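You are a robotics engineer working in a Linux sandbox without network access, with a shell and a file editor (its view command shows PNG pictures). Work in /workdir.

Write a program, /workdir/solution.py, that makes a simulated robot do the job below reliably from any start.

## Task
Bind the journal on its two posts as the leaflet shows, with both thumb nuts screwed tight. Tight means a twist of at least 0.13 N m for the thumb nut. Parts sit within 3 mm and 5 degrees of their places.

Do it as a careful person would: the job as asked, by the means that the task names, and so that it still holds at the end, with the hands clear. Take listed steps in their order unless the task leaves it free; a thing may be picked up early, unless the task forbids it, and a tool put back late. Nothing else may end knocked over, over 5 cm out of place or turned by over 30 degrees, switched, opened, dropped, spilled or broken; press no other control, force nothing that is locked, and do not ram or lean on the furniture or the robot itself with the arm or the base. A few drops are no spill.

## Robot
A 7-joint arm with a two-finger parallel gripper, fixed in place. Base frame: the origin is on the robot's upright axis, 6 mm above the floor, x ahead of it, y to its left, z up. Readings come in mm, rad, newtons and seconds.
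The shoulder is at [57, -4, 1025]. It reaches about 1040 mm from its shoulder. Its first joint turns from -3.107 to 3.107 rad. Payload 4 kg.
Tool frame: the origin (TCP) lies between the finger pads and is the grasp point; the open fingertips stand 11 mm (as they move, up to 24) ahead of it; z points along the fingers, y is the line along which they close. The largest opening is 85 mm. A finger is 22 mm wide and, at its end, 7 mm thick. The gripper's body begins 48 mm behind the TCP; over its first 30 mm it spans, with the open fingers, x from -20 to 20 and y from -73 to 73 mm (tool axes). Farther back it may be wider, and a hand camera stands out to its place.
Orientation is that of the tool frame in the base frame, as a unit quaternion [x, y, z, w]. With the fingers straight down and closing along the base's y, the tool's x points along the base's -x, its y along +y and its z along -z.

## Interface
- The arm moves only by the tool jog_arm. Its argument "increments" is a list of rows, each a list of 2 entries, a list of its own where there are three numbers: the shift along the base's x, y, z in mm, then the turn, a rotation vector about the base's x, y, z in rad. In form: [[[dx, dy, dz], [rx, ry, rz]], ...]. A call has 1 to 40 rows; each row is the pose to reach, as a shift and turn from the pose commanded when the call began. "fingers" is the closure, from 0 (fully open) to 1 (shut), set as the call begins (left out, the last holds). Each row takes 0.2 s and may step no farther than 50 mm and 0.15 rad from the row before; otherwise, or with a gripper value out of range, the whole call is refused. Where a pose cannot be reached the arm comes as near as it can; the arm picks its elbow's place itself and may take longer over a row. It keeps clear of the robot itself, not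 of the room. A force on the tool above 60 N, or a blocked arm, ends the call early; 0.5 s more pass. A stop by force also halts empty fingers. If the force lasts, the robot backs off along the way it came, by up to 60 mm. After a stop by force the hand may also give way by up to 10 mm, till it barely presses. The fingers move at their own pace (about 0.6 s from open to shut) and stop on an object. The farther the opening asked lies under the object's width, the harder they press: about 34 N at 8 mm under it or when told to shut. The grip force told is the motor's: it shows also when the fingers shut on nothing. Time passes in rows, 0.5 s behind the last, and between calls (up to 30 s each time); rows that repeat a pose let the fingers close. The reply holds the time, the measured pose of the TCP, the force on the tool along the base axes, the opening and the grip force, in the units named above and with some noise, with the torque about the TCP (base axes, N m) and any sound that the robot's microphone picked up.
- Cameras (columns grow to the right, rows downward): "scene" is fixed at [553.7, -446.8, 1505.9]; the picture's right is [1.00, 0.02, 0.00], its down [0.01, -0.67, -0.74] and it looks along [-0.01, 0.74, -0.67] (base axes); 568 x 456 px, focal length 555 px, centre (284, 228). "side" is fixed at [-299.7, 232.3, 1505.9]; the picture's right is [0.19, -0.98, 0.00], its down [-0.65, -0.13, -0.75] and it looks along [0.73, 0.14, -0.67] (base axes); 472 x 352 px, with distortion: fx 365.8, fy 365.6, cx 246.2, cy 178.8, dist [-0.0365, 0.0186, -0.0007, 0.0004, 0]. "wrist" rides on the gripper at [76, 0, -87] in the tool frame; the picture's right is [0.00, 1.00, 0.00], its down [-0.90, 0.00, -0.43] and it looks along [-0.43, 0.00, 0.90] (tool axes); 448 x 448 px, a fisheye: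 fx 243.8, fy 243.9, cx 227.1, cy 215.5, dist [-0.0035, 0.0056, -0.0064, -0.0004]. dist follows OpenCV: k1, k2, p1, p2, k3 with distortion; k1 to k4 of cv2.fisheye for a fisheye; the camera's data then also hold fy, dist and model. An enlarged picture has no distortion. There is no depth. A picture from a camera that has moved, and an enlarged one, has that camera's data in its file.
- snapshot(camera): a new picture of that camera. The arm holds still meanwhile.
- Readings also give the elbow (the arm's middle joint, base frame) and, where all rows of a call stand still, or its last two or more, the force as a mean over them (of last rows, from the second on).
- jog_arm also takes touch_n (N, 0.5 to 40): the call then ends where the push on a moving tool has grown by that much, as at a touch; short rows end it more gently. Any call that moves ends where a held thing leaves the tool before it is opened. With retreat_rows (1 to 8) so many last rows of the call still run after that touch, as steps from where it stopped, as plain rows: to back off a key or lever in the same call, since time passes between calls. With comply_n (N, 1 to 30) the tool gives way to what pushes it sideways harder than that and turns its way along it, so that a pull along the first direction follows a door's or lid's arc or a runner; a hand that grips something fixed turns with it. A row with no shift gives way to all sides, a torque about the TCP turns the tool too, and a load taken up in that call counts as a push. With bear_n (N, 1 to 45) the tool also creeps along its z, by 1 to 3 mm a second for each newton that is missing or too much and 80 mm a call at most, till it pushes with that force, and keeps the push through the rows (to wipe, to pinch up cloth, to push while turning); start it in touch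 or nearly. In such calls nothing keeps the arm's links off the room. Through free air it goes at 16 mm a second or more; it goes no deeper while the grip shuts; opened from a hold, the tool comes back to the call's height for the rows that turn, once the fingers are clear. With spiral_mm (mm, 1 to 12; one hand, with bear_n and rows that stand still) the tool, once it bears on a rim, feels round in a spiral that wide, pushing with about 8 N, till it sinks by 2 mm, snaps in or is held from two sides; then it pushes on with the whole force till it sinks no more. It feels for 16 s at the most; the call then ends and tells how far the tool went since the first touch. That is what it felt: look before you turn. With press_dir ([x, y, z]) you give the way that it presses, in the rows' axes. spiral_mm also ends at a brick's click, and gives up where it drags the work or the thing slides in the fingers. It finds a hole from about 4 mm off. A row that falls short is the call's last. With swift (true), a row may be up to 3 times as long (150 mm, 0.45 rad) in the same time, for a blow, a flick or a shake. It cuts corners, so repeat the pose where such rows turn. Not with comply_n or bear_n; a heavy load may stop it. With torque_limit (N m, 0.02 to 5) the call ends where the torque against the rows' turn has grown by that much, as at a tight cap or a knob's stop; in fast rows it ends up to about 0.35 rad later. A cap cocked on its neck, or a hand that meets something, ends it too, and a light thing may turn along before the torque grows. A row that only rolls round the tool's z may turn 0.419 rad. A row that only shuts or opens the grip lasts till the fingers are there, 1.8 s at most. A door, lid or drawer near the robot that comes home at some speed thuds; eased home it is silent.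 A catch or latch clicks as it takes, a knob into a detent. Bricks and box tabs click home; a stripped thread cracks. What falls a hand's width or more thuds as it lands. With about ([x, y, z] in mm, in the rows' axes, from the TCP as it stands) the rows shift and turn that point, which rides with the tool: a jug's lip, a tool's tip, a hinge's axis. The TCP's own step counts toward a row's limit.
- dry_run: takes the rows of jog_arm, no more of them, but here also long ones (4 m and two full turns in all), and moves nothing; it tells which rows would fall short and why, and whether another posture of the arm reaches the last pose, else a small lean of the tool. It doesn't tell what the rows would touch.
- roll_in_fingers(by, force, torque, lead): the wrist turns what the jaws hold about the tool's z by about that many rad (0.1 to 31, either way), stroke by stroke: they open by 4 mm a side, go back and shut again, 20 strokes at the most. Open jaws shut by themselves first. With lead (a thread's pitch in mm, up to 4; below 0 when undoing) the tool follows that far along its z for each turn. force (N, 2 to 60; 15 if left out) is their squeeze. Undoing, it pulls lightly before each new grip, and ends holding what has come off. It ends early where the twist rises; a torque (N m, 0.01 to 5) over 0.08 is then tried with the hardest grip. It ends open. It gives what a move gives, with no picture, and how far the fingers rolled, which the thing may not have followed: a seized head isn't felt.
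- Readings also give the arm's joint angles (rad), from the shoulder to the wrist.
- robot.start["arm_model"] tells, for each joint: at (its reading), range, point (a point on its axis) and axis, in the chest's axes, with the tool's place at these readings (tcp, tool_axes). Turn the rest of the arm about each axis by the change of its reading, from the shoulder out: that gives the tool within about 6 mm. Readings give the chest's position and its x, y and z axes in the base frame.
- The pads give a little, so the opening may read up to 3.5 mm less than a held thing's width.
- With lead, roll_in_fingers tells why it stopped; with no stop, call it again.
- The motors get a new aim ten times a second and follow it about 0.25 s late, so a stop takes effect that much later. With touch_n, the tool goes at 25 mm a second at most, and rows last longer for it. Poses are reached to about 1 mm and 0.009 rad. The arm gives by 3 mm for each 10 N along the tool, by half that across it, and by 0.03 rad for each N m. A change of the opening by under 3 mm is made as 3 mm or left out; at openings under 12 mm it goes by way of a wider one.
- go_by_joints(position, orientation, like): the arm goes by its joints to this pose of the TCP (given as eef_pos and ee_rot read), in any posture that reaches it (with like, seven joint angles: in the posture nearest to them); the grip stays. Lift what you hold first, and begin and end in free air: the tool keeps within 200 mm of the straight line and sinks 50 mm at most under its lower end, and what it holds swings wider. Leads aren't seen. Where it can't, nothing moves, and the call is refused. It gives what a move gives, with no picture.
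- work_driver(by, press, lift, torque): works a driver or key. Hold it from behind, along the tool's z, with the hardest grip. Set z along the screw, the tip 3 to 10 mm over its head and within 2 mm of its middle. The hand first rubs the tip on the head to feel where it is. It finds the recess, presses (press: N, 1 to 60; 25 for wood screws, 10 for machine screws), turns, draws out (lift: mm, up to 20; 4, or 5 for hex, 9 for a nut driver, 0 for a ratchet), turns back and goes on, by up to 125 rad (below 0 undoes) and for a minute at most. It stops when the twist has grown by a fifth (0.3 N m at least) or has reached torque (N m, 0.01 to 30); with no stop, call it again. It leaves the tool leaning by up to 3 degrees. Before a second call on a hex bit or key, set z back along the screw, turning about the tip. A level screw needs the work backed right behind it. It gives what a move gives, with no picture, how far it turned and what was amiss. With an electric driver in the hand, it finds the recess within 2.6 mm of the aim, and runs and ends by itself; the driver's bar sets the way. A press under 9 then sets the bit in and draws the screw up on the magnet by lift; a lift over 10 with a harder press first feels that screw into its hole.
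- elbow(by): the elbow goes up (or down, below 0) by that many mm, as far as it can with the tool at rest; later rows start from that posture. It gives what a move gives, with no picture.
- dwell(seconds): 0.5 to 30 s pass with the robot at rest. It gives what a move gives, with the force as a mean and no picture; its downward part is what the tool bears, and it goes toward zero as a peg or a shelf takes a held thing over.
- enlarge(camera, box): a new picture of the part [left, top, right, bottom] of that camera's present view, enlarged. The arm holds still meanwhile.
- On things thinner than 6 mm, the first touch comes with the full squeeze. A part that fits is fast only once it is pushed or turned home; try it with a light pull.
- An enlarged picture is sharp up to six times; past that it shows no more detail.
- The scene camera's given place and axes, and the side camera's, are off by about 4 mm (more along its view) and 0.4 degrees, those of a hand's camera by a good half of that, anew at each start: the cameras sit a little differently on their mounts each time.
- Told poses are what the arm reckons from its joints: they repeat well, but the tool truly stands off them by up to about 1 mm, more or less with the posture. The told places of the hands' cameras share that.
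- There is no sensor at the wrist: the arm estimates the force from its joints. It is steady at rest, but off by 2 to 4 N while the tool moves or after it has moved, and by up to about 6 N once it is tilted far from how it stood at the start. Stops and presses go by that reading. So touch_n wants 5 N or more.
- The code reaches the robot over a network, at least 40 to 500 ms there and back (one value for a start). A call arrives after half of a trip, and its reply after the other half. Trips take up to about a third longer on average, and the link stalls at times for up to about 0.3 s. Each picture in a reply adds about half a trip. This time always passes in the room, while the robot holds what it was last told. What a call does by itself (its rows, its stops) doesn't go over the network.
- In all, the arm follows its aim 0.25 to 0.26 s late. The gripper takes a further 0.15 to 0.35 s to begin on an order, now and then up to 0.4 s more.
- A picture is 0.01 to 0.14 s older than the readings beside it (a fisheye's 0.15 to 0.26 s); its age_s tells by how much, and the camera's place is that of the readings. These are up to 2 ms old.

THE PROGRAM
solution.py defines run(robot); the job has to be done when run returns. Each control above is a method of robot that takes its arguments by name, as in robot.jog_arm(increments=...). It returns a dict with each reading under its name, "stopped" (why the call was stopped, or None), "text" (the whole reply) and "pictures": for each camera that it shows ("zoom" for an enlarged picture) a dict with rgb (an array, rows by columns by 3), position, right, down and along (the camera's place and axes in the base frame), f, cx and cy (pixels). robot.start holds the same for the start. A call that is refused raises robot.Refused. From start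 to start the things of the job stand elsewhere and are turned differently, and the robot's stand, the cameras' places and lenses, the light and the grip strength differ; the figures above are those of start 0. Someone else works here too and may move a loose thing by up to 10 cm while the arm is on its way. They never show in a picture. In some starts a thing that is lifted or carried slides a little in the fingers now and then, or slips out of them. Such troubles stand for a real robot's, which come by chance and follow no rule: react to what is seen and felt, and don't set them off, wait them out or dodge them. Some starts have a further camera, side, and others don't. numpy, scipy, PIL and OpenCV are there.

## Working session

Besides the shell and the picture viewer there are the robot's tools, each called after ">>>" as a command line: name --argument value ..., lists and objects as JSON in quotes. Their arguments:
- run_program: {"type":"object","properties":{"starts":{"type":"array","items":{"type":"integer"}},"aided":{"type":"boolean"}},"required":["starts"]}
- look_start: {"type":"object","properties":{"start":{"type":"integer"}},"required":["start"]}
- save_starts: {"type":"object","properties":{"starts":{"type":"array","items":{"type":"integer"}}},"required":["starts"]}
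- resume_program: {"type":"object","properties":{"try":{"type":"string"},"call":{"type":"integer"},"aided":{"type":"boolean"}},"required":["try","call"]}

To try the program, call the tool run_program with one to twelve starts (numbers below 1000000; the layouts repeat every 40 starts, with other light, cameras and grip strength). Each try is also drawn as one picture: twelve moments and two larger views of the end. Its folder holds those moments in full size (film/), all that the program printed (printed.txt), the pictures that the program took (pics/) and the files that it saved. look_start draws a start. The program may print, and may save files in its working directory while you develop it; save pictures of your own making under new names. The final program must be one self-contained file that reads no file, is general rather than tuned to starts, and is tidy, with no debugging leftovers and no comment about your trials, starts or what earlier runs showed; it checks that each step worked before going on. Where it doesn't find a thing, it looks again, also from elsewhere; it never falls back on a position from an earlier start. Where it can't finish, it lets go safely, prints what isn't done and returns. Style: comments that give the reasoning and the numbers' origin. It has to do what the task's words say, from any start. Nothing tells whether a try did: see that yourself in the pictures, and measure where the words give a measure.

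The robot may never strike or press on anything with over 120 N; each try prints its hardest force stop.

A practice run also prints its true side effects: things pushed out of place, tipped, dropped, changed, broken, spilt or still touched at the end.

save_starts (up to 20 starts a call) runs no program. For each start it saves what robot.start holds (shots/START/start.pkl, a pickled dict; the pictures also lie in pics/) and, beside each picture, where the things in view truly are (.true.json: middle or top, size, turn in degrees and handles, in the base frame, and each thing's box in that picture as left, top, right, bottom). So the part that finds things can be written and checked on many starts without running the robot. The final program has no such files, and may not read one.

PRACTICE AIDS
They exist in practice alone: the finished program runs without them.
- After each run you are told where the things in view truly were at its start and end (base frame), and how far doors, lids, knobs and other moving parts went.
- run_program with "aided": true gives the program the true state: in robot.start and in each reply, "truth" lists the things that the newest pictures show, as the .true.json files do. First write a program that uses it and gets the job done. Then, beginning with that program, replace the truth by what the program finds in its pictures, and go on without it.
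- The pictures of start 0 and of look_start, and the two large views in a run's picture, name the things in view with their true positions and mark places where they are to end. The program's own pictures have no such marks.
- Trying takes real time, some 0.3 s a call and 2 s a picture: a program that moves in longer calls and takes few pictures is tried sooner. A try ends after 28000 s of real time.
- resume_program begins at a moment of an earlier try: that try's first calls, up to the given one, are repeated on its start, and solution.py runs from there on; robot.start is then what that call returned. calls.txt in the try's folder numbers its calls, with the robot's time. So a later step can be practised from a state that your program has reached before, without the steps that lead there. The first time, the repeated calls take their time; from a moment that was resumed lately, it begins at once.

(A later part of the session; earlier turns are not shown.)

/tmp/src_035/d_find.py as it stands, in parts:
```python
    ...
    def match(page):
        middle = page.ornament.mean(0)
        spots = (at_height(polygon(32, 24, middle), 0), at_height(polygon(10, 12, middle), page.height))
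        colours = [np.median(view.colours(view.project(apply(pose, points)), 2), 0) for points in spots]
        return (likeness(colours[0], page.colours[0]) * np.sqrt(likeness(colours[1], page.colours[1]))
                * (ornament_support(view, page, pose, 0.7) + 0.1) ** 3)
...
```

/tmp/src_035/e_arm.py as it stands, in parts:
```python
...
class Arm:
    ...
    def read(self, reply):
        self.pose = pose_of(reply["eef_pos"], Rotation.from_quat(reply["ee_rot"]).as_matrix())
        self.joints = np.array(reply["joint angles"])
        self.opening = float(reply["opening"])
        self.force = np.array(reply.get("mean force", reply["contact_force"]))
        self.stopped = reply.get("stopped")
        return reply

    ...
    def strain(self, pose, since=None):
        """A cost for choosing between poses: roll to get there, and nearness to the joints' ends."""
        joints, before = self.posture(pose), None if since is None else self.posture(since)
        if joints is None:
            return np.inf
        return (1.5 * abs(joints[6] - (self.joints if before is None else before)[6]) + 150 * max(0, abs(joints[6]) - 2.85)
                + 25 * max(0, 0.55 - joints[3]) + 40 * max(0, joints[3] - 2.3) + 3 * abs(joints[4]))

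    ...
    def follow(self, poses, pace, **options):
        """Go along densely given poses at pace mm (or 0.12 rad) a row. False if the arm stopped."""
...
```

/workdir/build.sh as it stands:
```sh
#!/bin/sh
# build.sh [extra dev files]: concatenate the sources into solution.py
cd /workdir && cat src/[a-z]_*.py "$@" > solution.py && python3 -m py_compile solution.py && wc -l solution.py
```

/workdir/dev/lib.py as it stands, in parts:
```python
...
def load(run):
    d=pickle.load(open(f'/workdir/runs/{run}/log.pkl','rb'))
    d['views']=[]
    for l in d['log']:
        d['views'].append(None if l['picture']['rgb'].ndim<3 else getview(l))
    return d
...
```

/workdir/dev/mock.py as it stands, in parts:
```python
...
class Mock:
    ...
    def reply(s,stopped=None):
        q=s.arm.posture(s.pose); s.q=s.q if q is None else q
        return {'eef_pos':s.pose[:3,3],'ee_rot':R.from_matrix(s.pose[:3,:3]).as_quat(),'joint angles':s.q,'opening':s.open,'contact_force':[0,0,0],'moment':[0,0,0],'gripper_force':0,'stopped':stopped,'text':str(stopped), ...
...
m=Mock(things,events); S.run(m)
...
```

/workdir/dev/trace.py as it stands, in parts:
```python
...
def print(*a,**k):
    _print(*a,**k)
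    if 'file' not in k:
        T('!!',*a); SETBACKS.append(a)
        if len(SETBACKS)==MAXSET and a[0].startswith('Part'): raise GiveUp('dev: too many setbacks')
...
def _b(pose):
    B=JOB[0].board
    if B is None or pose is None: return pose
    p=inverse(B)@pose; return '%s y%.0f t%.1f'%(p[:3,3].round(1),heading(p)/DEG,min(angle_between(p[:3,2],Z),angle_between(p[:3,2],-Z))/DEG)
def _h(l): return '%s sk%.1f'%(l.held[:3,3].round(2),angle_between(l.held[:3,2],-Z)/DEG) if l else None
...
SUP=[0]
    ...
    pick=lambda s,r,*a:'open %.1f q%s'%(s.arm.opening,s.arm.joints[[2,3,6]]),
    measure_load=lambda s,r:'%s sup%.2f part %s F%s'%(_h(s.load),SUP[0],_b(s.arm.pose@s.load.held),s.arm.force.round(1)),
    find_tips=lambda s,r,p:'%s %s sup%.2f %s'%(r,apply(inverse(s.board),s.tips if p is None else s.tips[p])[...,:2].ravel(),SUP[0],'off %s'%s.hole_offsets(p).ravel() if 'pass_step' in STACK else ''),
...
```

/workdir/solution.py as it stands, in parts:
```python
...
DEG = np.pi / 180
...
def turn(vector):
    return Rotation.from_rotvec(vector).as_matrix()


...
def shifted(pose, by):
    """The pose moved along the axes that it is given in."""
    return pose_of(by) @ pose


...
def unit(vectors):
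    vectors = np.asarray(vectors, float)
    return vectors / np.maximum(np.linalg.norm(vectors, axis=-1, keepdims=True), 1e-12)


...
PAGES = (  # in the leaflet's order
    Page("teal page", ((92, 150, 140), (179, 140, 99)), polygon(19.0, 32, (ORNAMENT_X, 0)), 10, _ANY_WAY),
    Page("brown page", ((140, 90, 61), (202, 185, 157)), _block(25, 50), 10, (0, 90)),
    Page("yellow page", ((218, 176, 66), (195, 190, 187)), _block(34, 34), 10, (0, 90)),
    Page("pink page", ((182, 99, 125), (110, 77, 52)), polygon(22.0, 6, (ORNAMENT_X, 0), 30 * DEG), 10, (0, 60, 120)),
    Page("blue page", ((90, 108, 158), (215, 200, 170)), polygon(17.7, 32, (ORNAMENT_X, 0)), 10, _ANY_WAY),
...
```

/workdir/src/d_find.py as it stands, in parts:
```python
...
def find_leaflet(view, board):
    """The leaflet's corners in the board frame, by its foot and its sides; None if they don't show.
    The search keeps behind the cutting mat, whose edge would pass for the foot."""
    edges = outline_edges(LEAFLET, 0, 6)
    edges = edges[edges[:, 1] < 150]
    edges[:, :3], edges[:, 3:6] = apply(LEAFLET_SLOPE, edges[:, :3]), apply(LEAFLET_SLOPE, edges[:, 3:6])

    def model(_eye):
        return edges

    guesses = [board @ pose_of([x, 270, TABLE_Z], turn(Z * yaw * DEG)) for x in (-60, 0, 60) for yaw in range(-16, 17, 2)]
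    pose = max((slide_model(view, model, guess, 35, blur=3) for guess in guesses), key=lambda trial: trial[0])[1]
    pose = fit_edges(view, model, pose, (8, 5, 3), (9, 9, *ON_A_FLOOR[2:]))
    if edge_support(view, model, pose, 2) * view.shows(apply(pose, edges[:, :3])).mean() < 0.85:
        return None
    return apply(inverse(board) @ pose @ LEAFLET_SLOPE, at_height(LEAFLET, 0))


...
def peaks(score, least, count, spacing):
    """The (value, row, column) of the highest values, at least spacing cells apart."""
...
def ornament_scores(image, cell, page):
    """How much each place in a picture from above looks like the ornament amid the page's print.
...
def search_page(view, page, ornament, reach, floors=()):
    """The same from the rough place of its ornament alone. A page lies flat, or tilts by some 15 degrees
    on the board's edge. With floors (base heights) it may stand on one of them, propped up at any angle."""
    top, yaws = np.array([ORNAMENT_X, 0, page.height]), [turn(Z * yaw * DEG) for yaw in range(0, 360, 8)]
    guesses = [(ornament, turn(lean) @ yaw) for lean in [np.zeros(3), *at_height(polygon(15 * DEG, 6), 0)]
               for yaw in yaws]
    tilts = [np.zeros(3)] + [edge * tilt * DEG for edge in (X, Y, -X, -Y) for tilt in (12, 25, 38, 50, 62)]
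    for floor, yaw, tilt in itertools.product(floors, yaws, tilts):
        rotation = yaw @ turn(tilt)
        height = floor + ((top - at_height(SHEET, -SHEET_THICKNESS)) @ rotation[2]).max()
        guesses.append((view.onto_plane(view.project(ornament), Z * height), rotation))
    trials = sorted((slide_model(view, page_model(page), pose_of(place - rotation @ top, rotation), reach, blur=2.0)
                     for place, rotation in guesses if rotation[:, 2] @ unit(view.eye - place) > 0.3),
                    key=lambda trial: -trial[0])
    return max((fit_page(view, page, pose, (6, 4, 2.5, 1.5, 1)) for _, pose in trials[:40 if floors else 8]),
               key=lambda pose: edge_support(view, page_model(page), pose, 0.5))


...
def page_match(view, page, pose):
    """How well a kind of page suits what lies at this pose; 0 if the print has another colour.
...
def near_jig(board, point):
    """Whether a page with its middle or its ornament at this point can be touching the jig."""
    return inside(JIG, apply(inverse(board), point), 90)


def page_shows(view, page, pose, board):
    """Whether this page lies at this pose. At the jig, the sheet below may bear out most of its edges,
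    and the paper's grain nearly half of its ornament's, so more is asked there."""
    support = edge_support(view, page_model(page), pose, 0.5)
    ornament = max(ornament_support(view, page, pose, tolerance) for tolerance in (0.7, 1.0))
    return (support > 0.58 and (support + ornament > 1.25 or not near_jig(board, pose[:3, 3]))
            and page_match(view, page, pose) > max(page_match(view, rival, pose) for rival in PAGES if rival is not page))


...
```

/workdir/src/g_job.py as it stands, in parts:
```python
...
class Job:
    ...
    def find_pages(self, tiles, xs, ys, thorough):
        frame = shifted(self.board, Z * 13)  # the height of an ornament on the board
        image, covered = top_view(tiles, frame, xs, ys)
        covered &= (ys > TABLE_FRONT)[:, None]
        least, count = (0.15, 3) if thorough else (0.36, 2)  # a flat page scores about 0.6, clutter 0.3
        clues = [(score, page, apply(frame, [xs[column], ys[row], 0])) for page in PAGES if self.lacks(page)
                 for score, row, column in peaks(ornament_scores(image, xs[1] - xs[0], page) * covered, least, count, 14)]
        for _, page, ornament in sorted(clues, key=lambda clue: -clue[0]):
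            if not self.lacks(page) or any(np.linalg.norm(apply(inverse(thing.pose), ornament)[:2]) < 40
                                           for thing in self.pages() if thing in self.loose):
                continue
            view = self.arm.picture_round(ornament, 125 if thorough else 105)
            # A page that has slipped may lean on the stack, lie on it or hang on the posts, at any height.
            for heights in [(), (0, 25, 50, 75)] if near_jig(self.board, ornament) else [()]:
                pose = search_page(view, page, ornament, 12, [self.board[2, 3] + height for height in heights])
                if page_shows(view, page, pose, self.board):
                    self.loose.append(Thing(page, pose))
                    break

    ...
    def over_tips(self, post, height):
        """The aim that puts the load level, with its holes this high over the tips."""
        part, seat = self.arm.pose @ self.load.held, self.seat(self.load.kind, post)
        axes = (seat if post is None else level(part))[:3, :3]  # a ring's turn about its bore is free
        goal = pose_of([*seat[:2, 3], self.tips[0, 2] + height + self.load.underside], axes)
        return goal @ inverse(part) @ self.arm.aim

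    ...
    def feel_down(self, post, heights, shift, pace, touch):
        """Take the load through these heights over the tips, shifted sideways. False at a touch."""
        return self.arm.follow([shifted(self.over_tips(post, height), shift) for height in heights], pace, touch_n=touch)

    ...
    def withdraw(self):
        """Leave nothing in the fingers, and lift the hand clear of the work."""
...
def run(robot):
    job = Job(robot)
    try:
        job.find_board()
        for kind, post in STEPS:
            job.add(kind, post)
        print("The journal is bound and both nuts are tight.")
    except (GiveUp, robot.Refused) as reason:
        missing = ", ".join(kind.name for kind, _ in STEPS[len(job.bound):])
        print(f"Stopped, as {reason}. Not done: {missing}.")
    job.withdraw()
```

```bash
cd /workdir; python3 - <<'E'
from dev.ed import Ed
import re
with Ed('src/d_find.py') as e:
    e.s=re.sub(r'\btrials\b','matches',e.s); e.s=re.sub(r'\btrial\b','match',e.s)
    e.rep("turn(Z * yaw * DEG)) for x in (-60, 0, 60) for yaw in range(-16, 17, 2)]","turn(Z * yaw * DEG))\n               for x in (-60, 0, 60) for yaw in range(-16, 17, 2)]")
    e.rep("""                     for place, rotation in guesses if rotation[:, 2] @ unit(view.eye - place) > 0.3),
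                    key=""","""                      for place, rotation in guesses if rotation[:, 2] @ unit(view.eye - place) > 0.3),
                     key=""")
    e.rep("""    return (support > 0.58 and (support + ornament > 1.25 or not near_jig(board, pose[:3, 3]))
            and page_match(view, page, pose) > max(page_match(view, rival, pose) for rival in PAGES if rival is not page))""",
"""    if support <= 0.58 or (support + ornament <= 1.25 and near_jig(board, pose[:3, 3])):
        return False
    return page_match(view, page, pose) > max(page_match(view, rival, pose) for rival in PAGES if rival is not page)""")
with Ed('src/e_arm.py') as e:
    e.rep('''        self.force = np.array(reply.get("mean force", reply["contact_force"]))\n''','')
    e.rep("""        return (1.5 * abs(joints[6] - (self.joints if before is None else before)[6]) + 150 * max(0, abs(joints[6]) - 2.85)
""","""        roll = joints[6] - (self.joints if before is None else before)[6]
        return (1.5 * abs(roll) + 150 * max(0, abs(joints[6]) - 2.85)
""")
with Ed('src/g_job.py') as e:
    e.rep("""        least, count = (0.15, 3) if thorough else (0.36, 2)  # a flat page scores about 0.6, clutter 0.3
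""","""        least, count = (0.15, 3) if thorough else (0.36, 2)  # a flat page scores about 0.6, clutter 0.3
        cell = xs[1] - xs[0]
""")
    e.rep("peaks(ornament_scores(image, xs[1] - xs[0], page) * covered, least, count, 14)]","peaks(ornament_scores(image, cell, page) * covered, least, count, 14)]")
    e.rep("""        return self.arm.follow([shifted(self.over_tips(post, height), shift) for height in heights], pace, touch_n=touch)""",
"""        path = [shifted(self.over_tips(post, height), shift) for height in heights]
        return self.arm.follow(path, pace, touch_n=touch)""")
    e.rep("""Not done: {missing}.")
    job.withdraw()""","""Not done: {missing}.")
    finally:
        job.withdraw()""")
with Ed('dev/trace.py') as e:
    e.rep(" F%s'%(_h(s.load),SUP[0],_b(s.arm.pose@s.load.held),s.arm.force.round(1))","'%(_h(s.load),SUP[0],_b(s.arm.pose@s.load.held))")
E
./build.sh dev/trace.py && python3 dev/mock.py 2>&1 | tail -2 | cut -c1-100; ./build.sh; awk 'length>120' solution.py | wc -l; python3 - <<'E'
import re
s=open('/workdir/solution.py').read()
print([s[:m.start()].count('\n') for m in re.finditer(r'\n{4,}',s)], [ (s[:m.start()].count('\n'),len(m[1])) for m in re.finditer(r'(\n+)# ------',s)])
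E
tail -14 solution.py; rm -rf /tmp/src_final; cp -r src /tmp/src_final
```

```text
1975 solution.py
The journal is bound and both nuts are tight.
1036.6000000000004 [('teal', 6), ('brown', 19), ('yellow', 32), ('pink', 45), ('blue', 58), ('front'
1890 solution.py
0
[912] [(32, 3), (133, 3), (234, 3), (436, 2), (754, 3), (912, 4), (1067, 3)]


def run(robot):
    job = Job(robot)
    try:
        job.find_board()
        for kind, post in STEPS:
            job.add(kind, post)
        print("The journal is bound and both nuts are tight.")
    except (GiveUp, robot.Refused) as reason:
        missing = ", ".join(kind.name for kind, _ in STEPS[len(job.bound):])
        print(f"Stopped, as {reason}. Not done: {missing}.")
    finally:
        job.withdraw()
```

```bash
cd /workdir; python3 - <<'E'
import glob
for f in sorted(glob.glob('src/[a-z]_*.py')):
    s=open(f).read().strip('\n')+'\n'
    open(f,'w').write(s if 'a_head' in f else '\n\n'+s)
E
./build.sh; python3 - <<'E'
import re
s=open('/workdir/solution.py').read()
print([ len(m[1]) for m in re.finditer(r'(\n+)# ------',s)])
E
md5sum solution.py; cp solution.py /tmp/solution_final.py; df -h /workdir | tail -1
```

```text
1890 solution.py
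[3, 3, 3, 3, 3, 3, 3]
c6beafb2e28524efda4a1f96623fe99e  solution.py
/dev/vda        252G   12G   70G  15% /
```

>>> run_program --starts '[30,31,32,33,34,35,36,37,38,39]'

```text
start 30: the program ran to its end; ended at 1109 s after 501 calls; force stops 0; side effects: none; picture: runs/038_start30/film.png
truly, at the start (base frame, mm): teal journal page middle [839.0, 11.0, 771.0], turned -73.0 degrees; spacer bead middle [488.0, -3.0, 755.0], turned 157.0 degrees; spacer bead middle [479.0, 86.0, 769.0], turned 115.0 degrees; brown journal page middle [229.0, 426.0, 771.0], turned 36.0 degrees; spacer bead middle [568.0, 48.0, 769.0], turned -144.0 degrees; spacer bead middle [444.0, 151.0, 769.0], turned -16.0 degrees; yellow journal page middle [483.0, 417.0, 771.0], turned -48.0 degrees; spacer bead middle [566.0, 4.0, 769.0], turned -90.0 degrees; spacer bead middle [639.0, 90.0, 769.0], turned 75.0 degrees; pink journal page middle [667.0, -42.0, 771.0], turned -53.0 degrees; spacer bead middle [593.0, 143.0, 769.0], turned -111.0 degrees; spacer bead middle [408.0, 231.0, 769.0], turned -12.0 degrees; blue journal page middle [400.0, 517.0, 771.0], turned -49.0 degrees; spacer bead middle [606.0, 24.0, 769.0], turned 111.0 degrees; spacer bead middle [681.0, 224.0, 769.0], turned 130.0 degrees; front cover middle [365.0, 318.0, 770.0], turned -52.0 degrees
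truly, at the end (base frame, mm): teal journal page middle [533.0, 237.0, 774.0], turned -50.0 degrees; spacer bead middle [543.0, 292.0, 827.0], turned -48.0 degrees; spacer bead middle [478.0, 238.0, 801.0], turned 131.0 degrees; brown journal page middle [533.0, 238.0, 786.0], turned -50.0 degrees; spacer bead middle [479.0, 238.0, 814.0], turned -115.0 degrees; spacer bead middle [542.0, 291.0, 775.0], turned -3.0 degrees; yellow journal page middle [533.0, 238.0, 799.0], turned -50.0 degrees; spacer bead middle [478.0, 238.0, 827.0], turned -62.0 degrees; spacer bead middle [543.0, 291.0, 801.0], turned 93.0 degrees; pink journal page middle [534.0, 237.0, 812.0], turned -50.0 degrees; spacer bead middle [478.0, 237.0, 775.0], turned -90.0 degrees; spacer bead middle [478.0, 238.0, 788.0], turned -13.0 degrees; blue journal page middle [534.0, 237.0, 825.0], turned -50.0 degrees; spacer bead middle [543.0, 291.0, 814.0], turned 137.0 degrees; spacer bead middle [542.0, 291.0, 788.0], turned 146.0 degrees; front cover middle [533.0, 238.0, 838.0], turned -50.0 degrees
The journal is bound and both nuts are tight.

start 31: the program ran to its end; ended at 1077 s after 492 calls; force stops 0; side effects: none; picture: runs/038_start31/film.png
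truly, at the start (base frame, mm): teal journal page middle [723.0, 130.0, 759.0], turned 25.0 degrees; spacer bead middle [547.0, 200.0, 757.0], turned -43.0 degrees; spacer bead middle [616.0, 204.0, 757.0], turned -126.0 degrees; brown journal page middle [121.0, 507.0, 759.0], turned -129.0 degrees; spacer bead middle [572.0, 153.0, 757.0], turned -163.0 degrees; spacer bead middle [472.0, 166.0, 757.0], turned -125.0 degrees; yellow journal page middle [377.0, 507.0, 759.0], turned -46.0 degrees; spacer bead middle [477.0, 109.0, 757.0], turned -172.0 degrees; spacer bead middle [331.0, 276.0, 757.0], turned -133.0 degrees; pink journal page middle [576.0, 55.0, 759.0], turned -51.0 degrees; spacer bead middle [533.0, 296.0, 757.0], turned -177.0 degrees; spacer bead middle [356.0, 179.0, 757.0], turned 88.0 degrees; blue journal page middle [290.0, 604.0, 759.0], turned -47.0 degrees; spacer bead middle [419.0, 186.0, 757.0], turned 176.0 degrees; spacer bead middle [508.0, 251.0, 757.0], turned 31.0 degrees; front cover middle [262.0, 404.0, 758.0], turned -50.0 degrees
truly, at the end (base frame, mm): teal journal page middle [433.0, 331.0, 762.0], turned -47.0 degrees; spacer bead middle [378.0, 329.0, 802.0], turned -14.0 degrees; spacer bead middle [440.0, 386.0, 802.0], turned -115.0 degrees; brown journal page middle [433.0, 331.0, 775.0], turned -47.0 degrees; spacer bead middle [379.0, 329.0, 815.0], turned -135.0 degrees; spacer bead middle [379.0, 329.0, 789.0], turned -111.0 degrees; yellow journal page middle [433.0, 331.0, 788.0], turned -47.0 degrees; spacer bead middle [441.0, 385.0, 815.0], turned -160.0 degrees; spacer bead middle [378.0, 329.0, 776.0], turned -133.0 degrees; pink journal page middle [433.0, 331.0, 801.0], turned -48.0 degrees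; spacer bead middle [379.0, 329.0, 763.0], turned -155.0 degrees; spacer bead middle [440.0, 386.0, 789.0], turned 100.0 degrees; blue journal page middle [433.0, 331.0, 814.0], turned -48.0 degrees; spacer bead middle [440.0, 386.0, 776.0], turned -168.0 degrees; spacer bead middle [441.0, 385.0, 763.0], turned 45.0 degrees; front cover middle [433.0, 330.0, 826.0], turned -48.0 degrees
The journal is bound and both nuts are tight.

start 32: the program ran to its end; ended at 1075 s after 573 calls; force stops 0; side effects: none; picture: runs/038_start32/film.png
truly, at the start (base frame, mm): teal journal page middle [783.0, 4.0, 772.0], turned -126.0 degrees; spacer bead middle [515.0, 3.0, 771.0], turned 83.0 degrees; spacer bead middle [381.0, 55.0, 771.0], turned 114.0 degrees; brown journal page middle [165.0, 358.0, 772.0], turned 119.0 degrees; spacer bead middle [497.0, 43.0, 771.0], turned -32.0 degrees; spacer bead middle [376.0, 127.0, 771.0], turned 140.0 degrees; yellow journal page middle [403.0, 385.0, 772.0], turned -47.0 degrees; spacer bead middle [416.0, 41.0, 771.0], turned 142.0 degrees; spacer bead middle [493.0, -48.0, 771.0], turned 110.0 degrees; pink journal page middle [591.0, -72.0, 772.0], turned -52.0 degrees; spacer bead middle [546.0, 98.0, 771.0], turned 56.0 degrees; spacer bead middle [596.0, 53.0, 771.0], turned 43.0 degrees; blue journal page middle [318.0, 484.0, 772.0], turned -48.0 degrees; spacer bead middle [411.0, 108.0, 771.0], turned 85.0 degrees; spacer bead middle [603.0, 194.0, 771.0], turned 131.0 degrees; front cover middle [286.0, 285.0, 772.0], turned -51.0 degrees
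truly, at the end (base frame, mm): teal journal page middle [454.0, 205.0, 775.0], turned -51.0 degrees; spacer bead middle [399.0, 206.0, 828.0], turned 114.0 degrees; spacer bead middle [399.0, 206.0, 803.0], turned 130.0 degrees; brown journal page middle [454.0, 205.0, 788.0], turned -50.0 degrees; spacer bead middle [464.0, 260.0, 803.0], turned -2.0 degrees; spacer bead middle [464.0, 259.0, 777.0], turned 160.0 degrees; yellow journal page middle [455.0, 205.0, 801.0], turned -51.0 degrees; spacer bead middle [399.0, 206.0, 816.0], turned 171.0 degrees; spacer bead middle [464.0, 259.0, 828.0], turned 155.0 degrees; pink journal page middle [454.0, 205.0, 814.0], turned -51.0 degrees; spacer bead middle [399.0, 207.0, 790.0], turned 73.0 degrees; spacer bead middle [464.0, 259.0, 816.0], turned 69.0 degrees; blue journal page middle [454.0, 205.0, 827.0], turned -51.0 degrees; spacer bead middle [399.0, 206.0, 777.0], turned 101.0 degrees; spacer bead middle [464.0, 259.0, 790.0], turned 144.0 degrees; front cover middle [454.0, 205.0, 839.0], turned -51.0 degrees
Part 7: the yellow page isn't in the fingers as planned.
The journal is bound and both nuts are tight.

start 33: the program ran to its end; ended at 950 s after 566 calls; force stops 0; side effects: none; picture: runs/038_start33/film.png
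truly, at the start (base frame, mm): teal journal page middle [695.0, 128.0, 767.0], turned -132.0 degrees; spacer bead middle [503.0, 89.0, 765.0], turned -12.0 degrees; spacer bead middle [388.0, 64.0, 765.0], turned -31.0 degrees; brown journal page middle [90.0, 468.0, 767.0], turned 34.0 degrees; spacer bead middle [348.0, 197.0, 765.0], turned -27.0 degrees; spacer bead middle [353.0, 91.0, 747.0], turned -164.0 degrees; yellow journal page middle [369.0, 469.0, 767.0], turned -50.0 degrees; spacer bead middle [270.0, 268.0, 765.0], turned 20.0 degrees; spacer bead middle [450.0, 82.0, 765.0], turned -136.0 degrees; pink journal page middle [537.0, 4.0, 767.0], turned -55.0 degrees; spacer bead middle [485.0, 203.0, 765.0], turned -51.0 degrees; spacer bead middle [448.0, 128.0, 765.0], turned 122.0 degrees; blue journal page middle [289.0, 572.0, 767.0], turned -51.0 degrees; spacer bead middle [595.0, 125.0, 765.0], turned 48.0 degrees; spacer bead middle [560.0, 270.0, 765.0], turned 128.0 degrees; front cover middle [226.0, 371.0, 766.0], turned -85.0 degrees
truly, at the end (base frame, mm): teal journal page middle [413.0, 289.0, 770.0], turned -53.0 degrees; spacer bead middle [426.0, 343.0, 810.0], turned 14.0 degrees; spacer bead middle [359.0, 293.0, 823.0], turned -7.0 degrees; brown journal page middle [413.0, 290.0, 783.0], turned -53.0 degrees; spacer bead middle [425.0, 343.0, 771.0], turned -15.0 degrees; spacer bead middle [426.0, 343.0, 797.0], turned -151.0 degrees; yellow journal page middle [413.0, 289.0, 796.0], turned -53.0 degrees; spacer bead middle [358.0, 292.0, 784.0], turned 19.0 degrees; spacer bead middle [358.0, 293.0, 810.0], turned -107.0 degrees; pink journal page middle [413.0, 290.0, 809.0], turned -53.0 degrees; spacer bead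 middle [359.0, 292.0, 771.0], turned -33.0 degrees; spacer bead middle [358.0, 293.0, 797.0], turned 156.0 degrees; blue journal page middle [414.0, 290.0, 822.0], turned -53.0 degrees; spacer bead middle [426.0, 343.0, 823.0], turned 80.0 degrees; spacer bead middle [425.0, 344.0, 784.0], turned 145.0 degrees; front cover middle [413.0, 290.0, 834.0], turned -53.0 degrees
The journal is bound and both nuts are tight.

start 34: the program ran to its end; ended at 1054 s after 493 calls; force stops 0; side effects: none; picture: runs/038_start34/film.png
truly, at the start (base frame, mm): teal journal page middle [757.0, 200.0, 771.0], turned -41.0 degrees; spacer bead middle [540.0, 200.0, 769.0], turned -35.0 degrees; spacer bead middle [409.0, 291.0, 769.0], turned 115.0 degrees; brown journal page middle [183.0, 474.0, 771.0], turned -113.0 degrees; spacer bead middle [524.0, 80.0, 751.0], turned -152.0 degrees; spacer bead middle [778.0, 330.0, 751.0], turned 33.0 degrees; yellow journal page middle [421.0, 529.0, 771.0], turned -42.0 degrees; spacer bead middle [808.0, 307.0, 751.0], turned -100.0 degrees; spacer bead middle [577.0, 175.0, 769.0], turned 158.0 degrees; pink journal page middle [707.0, 30.0, 770.0], turned 28.0 degrees; spacer bead middle [588.0, 307.0, 769.0], turned 136.0 degrees; spacer bead middle [434.0, 255.0, 769.0], turned -149.0 degrees; blue journal page middle [328.0, 620.0, 771.0], turned -43.0 degrees; spacer bead middle [502.0, 153.0, 769.0], turned 140.0 degrees; spacer bead middle [637.0, 357.0, 769.0], turned 136.0 degrees; front cover middle [334.0, 389.0, 770.0], turned -60.0 degrees
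truly, at the end (base frame, mm): teal journal page middle [489.0, 354.0, 774.0], turned -45.0 degrees; spacer bead middle [433.0, 351.0, 801.0], turned -22.0 degrees; spacer bead middle [434.0, 350.0, 775.0], turned 110.0 degrees; brown journal page middle [488.0, 354.0, 787.0], turned -45.0 degrees; spacer bead middle [494.0, 409.0, 814.0], turned -122.0 degrees; spacer bead middle [434.0, 351.0, 827.0], turned 47.0 degrees; yellow journal page middle [489.0, 355.0, 800.0], turned -46.0 degrees; spacer bead middle [494.0, 409.0, 801.0], turned -169.0 degrees; pink journal page middle [489.0, 355.0, 813.0], turned -46.0 degrees; spacer bead middle [494.0, 409.0, 775.0], turned 142.0 degrees; spacer bead middle [434.0, 350.0, 788.0], turned -150.0 degrees; blue journal page middle [489.0, 354.0, 826.0], turned -46.0 degrees; spacer bead middle [434.0, 351.0, 814.0], turned 169.0 degrees; spacer bead middle [494.0, 409.0, 788.0], turned 145.0 degrees; front cover middle [488.0, 354.0, 838.0], turned -46.0 degrees; thumb nut middle [434.0, 350.0, 840.0], turned 127.0 degrees
The journal is bound and both nuts are tight.

start 35: the program ran to its end; ended at 959 s after 470 calls; force stops 0; side effects: none; picture: runs/038_start35/film.png
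truly, at the start (base frame, mm): teal journal page middle [708.0, 26.0, 770.0], turned 133.0 degrees; spacer bead middle [457.0, 63.0, 770.0], turned 163.0 degrees; spacer bead middle [362.0, 92.0, 770.0], turned -146.0 degrees; brown journal page middle [113.0, 440.0, 771.0], turned 150.0 degrees; spacer bead middle [426.0, -34.0, 752.0], turned 170.0 degrees; spacer bead middle [538.0, 113.0, 770.0], turned 153.0 degrees; yellow journal page middle [350.0, 451.0, 771.0], turned -49.0 degrees; spacer bead middle [585.0, 104.0, 770.0], turned -52.0 degrees; spacer bead middle [298.0, 184.0, 770.0], turned 75.0 degrees; pink journal page middle [562.0, -79.0, 771.0], turned 10.0 degrees; spacer bead middle [502.0, 162.0, 770.0], turned -20.0 degrees; spacer bead middle [295.0, 230.0, 770.0], turned -36.0 degrees; blue journal page middle [268.0, 552.0, 771.0], turned -50.0 degrees; spacer bead middle [339.0, 152.0, 770.0], turned -107.0 degrees; spacer bead middle [519.0, 204.0, 770.0], turned 3.0 degrees; front cover middle [194.0, 304.0, 771.0], turned -124.0 degrees
truly, at the end (base frame, mm): teal journal page middle [397.0, 270.0, 774.0], turned -52.0 degrees; spacer bead middle [409.0, 324.0, 814.0], turned -162.0 degrees; spacer bead middle [409.0, 324.0, 801.0], turned -117.0 degrees; brown journal page middle [398.0, 270.0, 787.0], turned -52.0 degrees; spacer bead middle [409.0, 324.0, 827.0], turned -141.0 degrees; spacer bead middle [343.0, 273.0, 814.0], turned 180.0 degrees; yellow journal page middle [397.0, 270.0, 800.0], turned -52.0 degrees; spacer bead middle [342.0, 273.0, 827.0], turned -22.0 degrees; spacer bead middle [408.0, 324.0, 776.0], turned 67.0 degrees; pink journal page middle [397.0, 270.0, 813.0], turned -52.0 degrees; spacer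 bead middle [342.0, 273.0, 801.0], turned 12.0 degrees; spacer bead middle [342.0, 273.0, 776.0], turned -46.0 degrees; blue journal page middle [397.0, 270.0, 826.0], turned -53.0 degrees; spacer bead middle [342.0, 273.0, 789.0], turned -93.0 degrees; spacer bead middle [409.0, 324.0, 789.0], turned 24.0 degrees; front cover middle [397.0, 270.0, 838.0], turned -53.0 degrees
The journal is bound and both nuts are tight.

start 36: the program ran to its end; ended at 982 s after 548 calls; force stops 0; side effects: none; picture: runs/038_start36/film.png
truly, at the start (base frame, mm): teal journal page middle [648.0, -376.0, 765.0], turned -109.0 degrees; spacer bead middle [328.0, -84.0, 763.0], turned -104.0 degrees; spacer bead middle [422.0, -220.0, 763.0], turned 45.0 degrees; brown journal page middle [327.0, 292.0, 765.0], turned 113.0 degrees; spacer bead middle [519.0, -229.0, 763.0], turned -58.0 degrees; spacer bead middle [336.0, -129.0, 763.0], turned 81.0 degrees; yellow journal page middle [539.0, 133.0, 765.0], turned -82.0 degrees; spacer bead middle [370.0, -47.0, 763.0], turned -110.0 degrees; spacer bead middle [383.0, -276.0, 763.0], turned 5.0 degrees; pink journal page middle [438.0, -351.0, 765.0], turned -87.0 degrees; spacer bead middle [581.0, -8.0, 763.0], turned 11.0 degrees; spacer bead middle [652.0, -256.0, 763.0], turned 98.0 degrees; blue journal page middle [524.0, 262.0, 765.0], turned -83.0 degrees; spacer bead middle [337.0, -274.0, 745.0], turned -111.0 degrees; spacer bead middle [495.0, -151.0, 763.0], turned -28.0 degrees; front cover middle [385.0, 116.0, 764.0], turned -86.0 degrees
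truly, at the end (base frame, mm): teal journal page middle [480.0, -44.0, 768.0], turned -85.0 degrees; spacer bead middle [519.0, -6.0, 782.0], turned -105.0 degrees; spacer bead middle [520.0, -5.0, 795.0], turned 71.0 degrees; brown journal page middle [481.0, -44.0, 781.0], turned -85.0 degrees; spacer bead middle [436.0, -12.0, 808.0], turned -31.0 degrees; spacer bead middle [436.0, -12.0, 795.0], turned 111.0 degrees; yellow journal page middle [481.0, -44.0, 794.0], turned -85.0 degrees; spacer bead middle [436.0, -12.0, 782.0], turned -110.0 degrees; spacer bead middle [520.0, -5.0, 808.0], turned 49.0 degrees; pink journal page middle [481.0, -44.0, 807.0], turned -85.0 degrees; spacer bead middle [436.0, -13.0, 769.0], turned 5.0 degrees; spacer bead middle [436.0, -12.0, 821.0], turned 128.0 degrees; blue journal page middle [481.0, -44.0, 819.0], turned -86.0 degrees; spacer bead middle [519.0, -6.0, 821.0], turned -65.0 degrees; spacer bead middle [520.0, -6.0, 769.0], turned -13.0 degrees; front cover middle [481.0, -44.0, 832.0], turned -86.0 degrees
Part 7: a move ended early (stopped in row 3: the held thing left the tool; the commanded pose is now the measured one).
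Part 7: the yellow page isn't in the fingers as planned.
Part 7: a move ended early (out of reach).
The journal is bound and both nuts are tight.

start 37: the program ran to its end; ended at 906 s after 496 calls; force stops 0; side effects: none; picture: runs/038_start37/film.png
truly, at the start (base frame, mm): teal journal page middle [609.0, -393.0, 761.0], turned -76.0 degrees; spacer bead middle [293.0, -275.0, 742.0], turned -8.0 degrees; spacer bead middle [302.0, -219.0, 742.0], turned -116.0 degrees; brown journal page middle [386.0, 322.0, 761.0], turned -14.0 degrees; spacer bead middle [375.0, -100.0, 760.0], turned -48.0 degrees; spacer bead middle [629.0, -306.0, 760.0], turned 137.0 degrees; yellow journal page middle [541.0, 118.0, 761.0], turned -86.0 degrees; spacer bead middle [408.0, -225.0, 760.0], turned 84.0 degrees; spacer bead middle [322.0, -111.0, 760.0], turned 2.0 degrees; pink journal page middle [427.0, -417.0, 761.0], turned 5.0 degrees; spacer bead middle [529.0, -195.0, 760.0], turned -42.0 degrees; spacer bead middle [495.0, -269.0, 760.0], turned -169.0 degrees; blue journal page middle [535.0, 248.0, 761.0], turned -87.0 degrees; spacer bead middle [477.0, -233.0, 760.0], turned 59.0 degrees; spacer bead middle [476.0, -190.0, 760.0], turned -131.0 degrees; front cover middle [387.0, 111.0, 761.0], turned -90.0 degrees
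truly, at the end (base frame, mm): teal journal page middle [470.0, -55.0, 764.0], turned -89.0 degrees; spacer bead middle [428.0, -20.0, 818.0], turned 36.0 degrees; spacer bead middle [512.0, -19.0, 805.0], turned -86.0 degrees; brown journal page middle [470.0, -55.0, 777.0], turned -90.0 degrees; spacer bead middle [428.0, -20.0, 766.0], turned -40.0 degrees; spacer bead middle [512.0, -20.0, 818.0], turned 164.0 degrees; yellow journal page middle [471.0, -55.0, 790.0], turned -89.0 degrees; spacer bead middle [512.0, -20.0, 792.0], turned 113.0 degrees; spacer bead middle [512.0, -20.0, 779.0], turned 1.0 degrees; pink journal page middle [470.0, -55.0, 803.0], turned -89.0 degrees; spacer bead middle [428.0, -20.0, 779.0], turned -17.0 degrees; spacer bead middle [428.0, -20.0, 805.0], turned -144.0 degrees; blue journal page middle [470.0, -55.0, 816.0], turned -90.0 degrees; spacer bead middle [428.0, -20.0, 792.0], turned 89.0 degrees; spacer bead middle [512.0, -20.0, 766.0], turned -103.0 degrees; front cover middle [470.0, -55.0, 829.0], turned -90.0 degrees
The journal is bound and both nuts are tight.

start 38: the program ran to its end; ended at 1003 s after 568 calls; force stops 0; side effects: none; picture: runs/038_start38/film.png
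truly, at the start (base frame, mm): teal journal page middle [801.0, 232.0, 771.0], turned 179.0 degrees; spacer bead middle [624.0, 254.0, 769.0], turned -113.0 degrees; spacer bead middle [360.0, 310.0, 751.0], turned -101.0 degrees; brown journal page middle [163.0, 612.0, 771.0], turned -17.0 degrees; spacer bead middle [499.0, 277.0, 769.0], turned 74.0 degrees; spacer bead middle [320.0, 379.0, 769.0], turned 35.0 degrees; yellow journal page middle [430.0, 602.0, 771.0], turned -45.0 degrees; spacer bead middle [480.0, 176.0, 751.0], turned -127.0 degrees; spacer bead middle [625.0, 326.0, 769.0], turned 120.0 degrees; pink journal page middle [682.0, 98.0, 771.0], turned 116.0 degrees; spacer bead middle [585.0, 371.0, 769.0], turned 133.0 degrees; spacer bead middle [417.0, 212.0, 751.0], turned 169.0 degrees; blue journal page middle [342.0, 697.0, 771.0], turned -46.0 degrees; spacer bead middle [601.0, 177.0, 769.0], turned 168.0 degrees; spacer bead middle [637.0, 418.0, 769.0], turned 133.0 degrees; front cover middle [317.0, 497.0, 770.0], turned -49.0 degrees
truly, at the end (base frame, mm): teal journal page middle [487.0, 425.0, 774.0], turned -47.0 degrees; spacer bead middle [432.0, 423.0, 814.0], turned -97.0 degrees; spacer bead middle [431.0, 423.0, 801.0], turned -101.0 degrees; brown journal page middle [487.0, 424.0, 787.0], turned -48.0 degrees; spacer bead middle [493.0, 479.0, 775.0], turned 78.0 degrees; spacer bead middle [494.0, 480.0, 801.0], turned 25.0 degrees; yellow journal page middle [487.0, 425.0, 800.0], turned -47.0 degrees; spacer bead middle [432.0, 423.0, 827.0], turned -99.0 degrees; spacer bead middle [494.0, 479.0, 788.0], turned 134.0 degrees; pink journal page middle [486.0, 425.0, 813.0], turned -48.0 degrees; spacer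 bead middle [432.0, 423.0, 775.0], turned 146.0 degrees; spacer bead middle [494.0, 479.0, 814.0], turned -176.0 degrees; blue journal page middle [487.0, 425.0, 826.0], turned -48.0 degrees; spacer bead middle [494.0, 479.0, 827.0], turned -160.0 degrees; spacer bead middle [432.0, 422.0, 788.0], turned 132.0 degrees; front cover middle [486.0, 424.0, 838.0], turned -48.0 degrees
Part 3: the spacer bead isn't in the fingers as planned.
The journal is bound and both nuts are tight.

start 39: the program ran to its end; ended at 1064 s after 585 calls; force stops 0; side effects: none; picture: runs/038_start39/film.png
truly, at the start (base frame, mm): teal journal page middle [793.0, 64.0, 760.0], turned 159.0 degrees; spacer bead middle [580.0, 65.0, 758.0], turned -120.0 degrees; spacer bead middle [300.0, 212.0, 758.0], turned -157.0 degrees; brown journal page middle [171.0, 436.0, 760.0], turned 65.0 degrees; spacer bead middle [381.0, 182.0, 758.0], turned -73.0 degrees; spacer bead middle [467.0, 18.0, 758.0], turned -83.0 degrees; yellow journal page middle [411.0, 442.0, 760.0], turned -47.0 degrees; spacer bead middle [373.0, 133.0, 758.0], turned 149.0 degrees; spacer bead middle [497.0, 99.0, 758.0], turned -136.0 degrees; pink journal page middle [604.0, -14.0, 760.0], turned -52.0 degrees; spacer bead middle [560.0, 207.0, 758.0], turned 131.0 degrees; spacer bead middle [475.0, 67.0, 758.0], turned -23.0 degrees; blue journal page middle [326.0, 540.0, 760.0], turned -48.0 degrees; spacer bead middle [512.0, 52.0, 758.0], turned -79.0 degrees; spacer bead middle [613.0, 253.0, 758.0], turned 131.0 degrees; front cover middle [295.0, 341.0, 759.0], turned -51.0 degrees
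truly, at the end (base frame, mm): teal journal page middle [464.0, 262.0, 763.0], turned -50.0 degrees; spacer bead middle [409.0, 262.0, 816.0], turned -93.0 degrees; spacer bead middle [473.0, 316.0, 790.0], turned -152.0 degrees; brown journal page middle [464.0, 262.0, 776.0], turned -50.0 degrees; spacer bead middle [474.0, 316.0, 764.0], turned -58.0 degrees; spacer bead middle [474.0, 316.0, 816.0], turned -54.0 degrees; yellow journal page middle [464.0, 262.0, 789.0], turned -50.0 degrees; spacer bead middle [473.0, 316.0, 777.0], turned 165.0 degrees; spacer bead middle [409.0, 262.0, 790.0], turned -104.0 degrees; pink journal page middle [464.0, 262.0, 802.0], turned -50.0 degrees; spacer bead middle [409.0, 262.0, 764.0], turned 152.0 degrees; spacer bead middle [410.0, 262.0, 803.0], turned 6.0 degrees; blue journal page middle [464.0, 262.0, 815.0], turned -50.0 degrees; spacer bead middle [474.0, 316.0, 803.0], turned -50.0 degrees; spacer bead middle [409.0, 262.0, 777.0], turned 148.0 degrees; front cover middle [464.0, 262.0, 827.0], turned -51.0 degrees
Part 4: a move ended early (stopped in row 5: the held thing left the tool; the commanded pose is now the measured one).
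Part 7: a move ended early (stopped in row 5: the held thing left the tool; the commanded pose is now the measured one).
The journal is bound and both nuts are tight.
```

```bash
cd /workdir; ls runs/038_start34 runs/038_start34/film; ls runs/038_start34/pics | tail -4; ls runs/038_start34/pics | wc -l; tail -12 runs/038_start34/calls.txt | cut -c1-200; python3 -c "
import cv2; print(cv2.imread('runs/038_start34/film.png').shape)"; grep -n -i "stop\|left" runs/038_start36/calls.txt | cut -c1-160 | head
```

```text
runs/038_start34:
calls.txt
film
film.png
pics
printed.txt
solution.py

runs/038_start34/film:
00_0s.png
01_41s.png
02_77s.png
03_101s.png
04_146s.png
05_208s.png
06_289s.png
07_398s.png
08_546s.png
09_641s.png
10_824s.png
11_1054s.png
541_zoom.json
541_zoom.png
544_zoom.json
544_zoom.png
442
482 867.3 s jog_arm
483 939.1 s roll_in_fingers
484 939.4 s enlarge
485 940.9 s jog_arm
486 1011.4 s roll_in_fingers
487 1011.7 s enlarge
488 1013.1 s jog_arm
489 1048.8 s roll_in_fingers
490 1049.1 s enlarge
491 1050.7 s jog_arm
492 1051.9 s jog_arm
493 1053.7 s jog_arm
(1000, 1280, 3)
```

View /workdir/runs/038_start34/film.png

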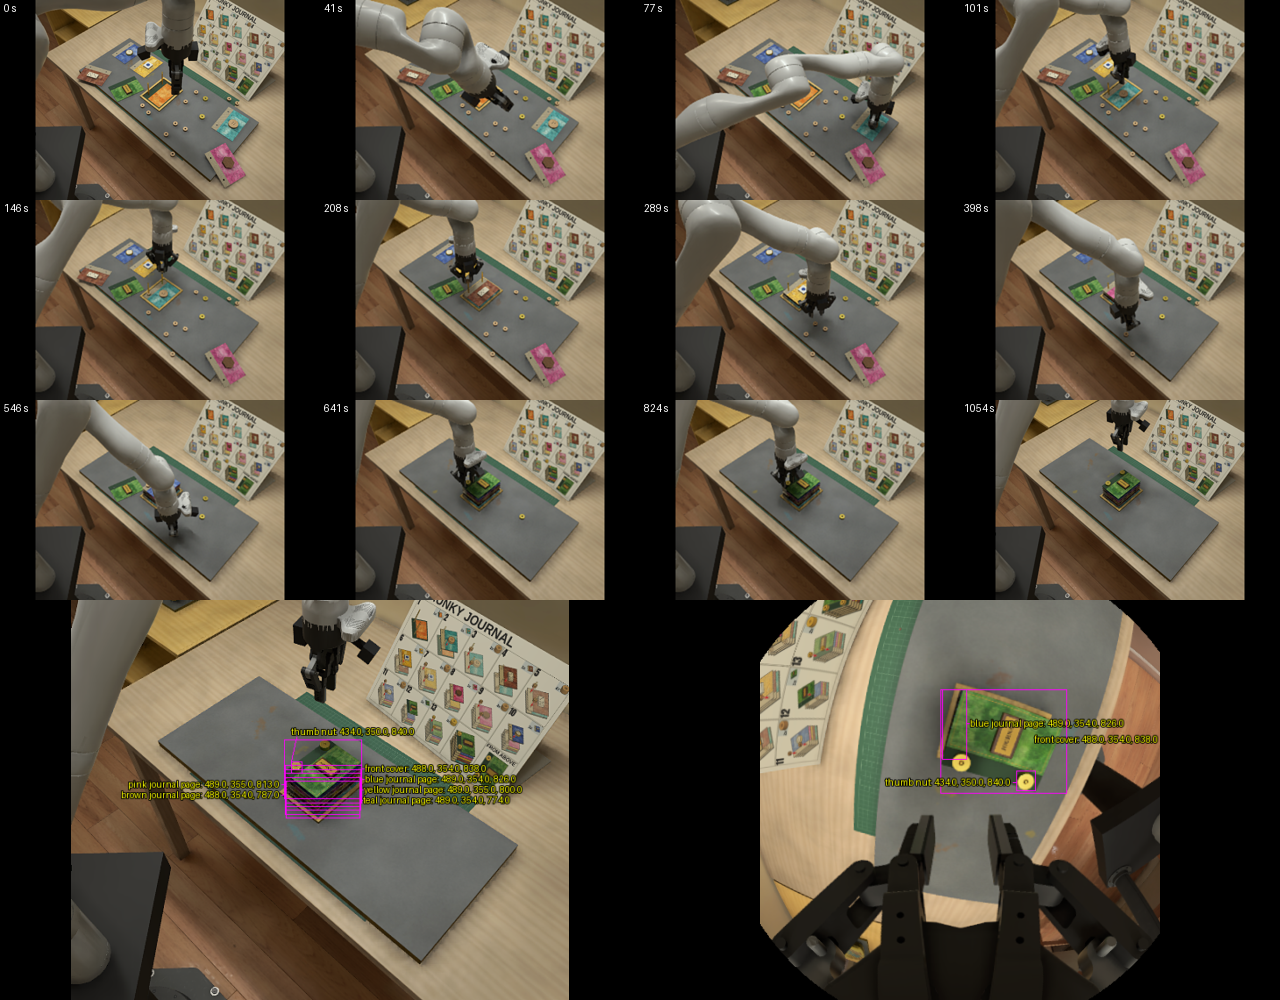

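```bash
cd /workdir; python3 - <<'E'
import cv2,glob,numpy as np,re
cols=[]
for s in range(30,40):
    d=f'runs/038_start{s}'
    calls=[l.split()[-1] for l in open(d+'/calls.txt') if re.match(r'\d+ ',l)]
    z=sorted(glob.glob(d+'/pics/*_zoom.png'),key=lambda f:int(f.split('/')[-1].split('_')[0]))
    rolls=[i for i,c in enumerate(calls) if c=='roll_in_fingers']
    k=int(np.argmax(np.diff(rolls)))
    ends=[z[calls[:i].count('enlarge')] for i in (rolls[k],rolls[-1])]
    print(s,'roll calls per nut',k+1,len(rolls)-k-1,len(z)==calls.count('enlarge'))
    w=cv2.resize(cv2.imread(d+'/film.png')[620:900,820:1100],(180,180),interpolation=cv2.INTER_AREA)
    cv2.putText(w,str(s),(3,16),0,0.6,(255,255,255),2)
    cols.append(np.vstack([w]+[cv2.resize(cv2.imread(f),(180,180),interpolation=cv2.INTER_AREA) for f in ends]))
cv2.imwrite('/tmp/ends.png',np.hstack(cols))
E
md5sum solution.py runs/038_start39/solution.py
```

```text
30 roll calls per nut 4 4 True
31 roll calls per nut 4 4 True
32 roll calls per nut 4 4 True
33 roll calls per nut 4 4 True
34 roll calls per nut 4 4 True
35 roll calls per nut 4 4 True
36 roll calls per nut 4 4 True
37 roll calls per nut 4 4 True
38 roll calls per nut 4 4 True
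39 roll calls per nut 4 4 True
c6beafb2e28524efda4a1f96623fe99e  solution.py
c6beafb2e28524efda4a1f96623fe99e  runs/038_start39/solution.py
```

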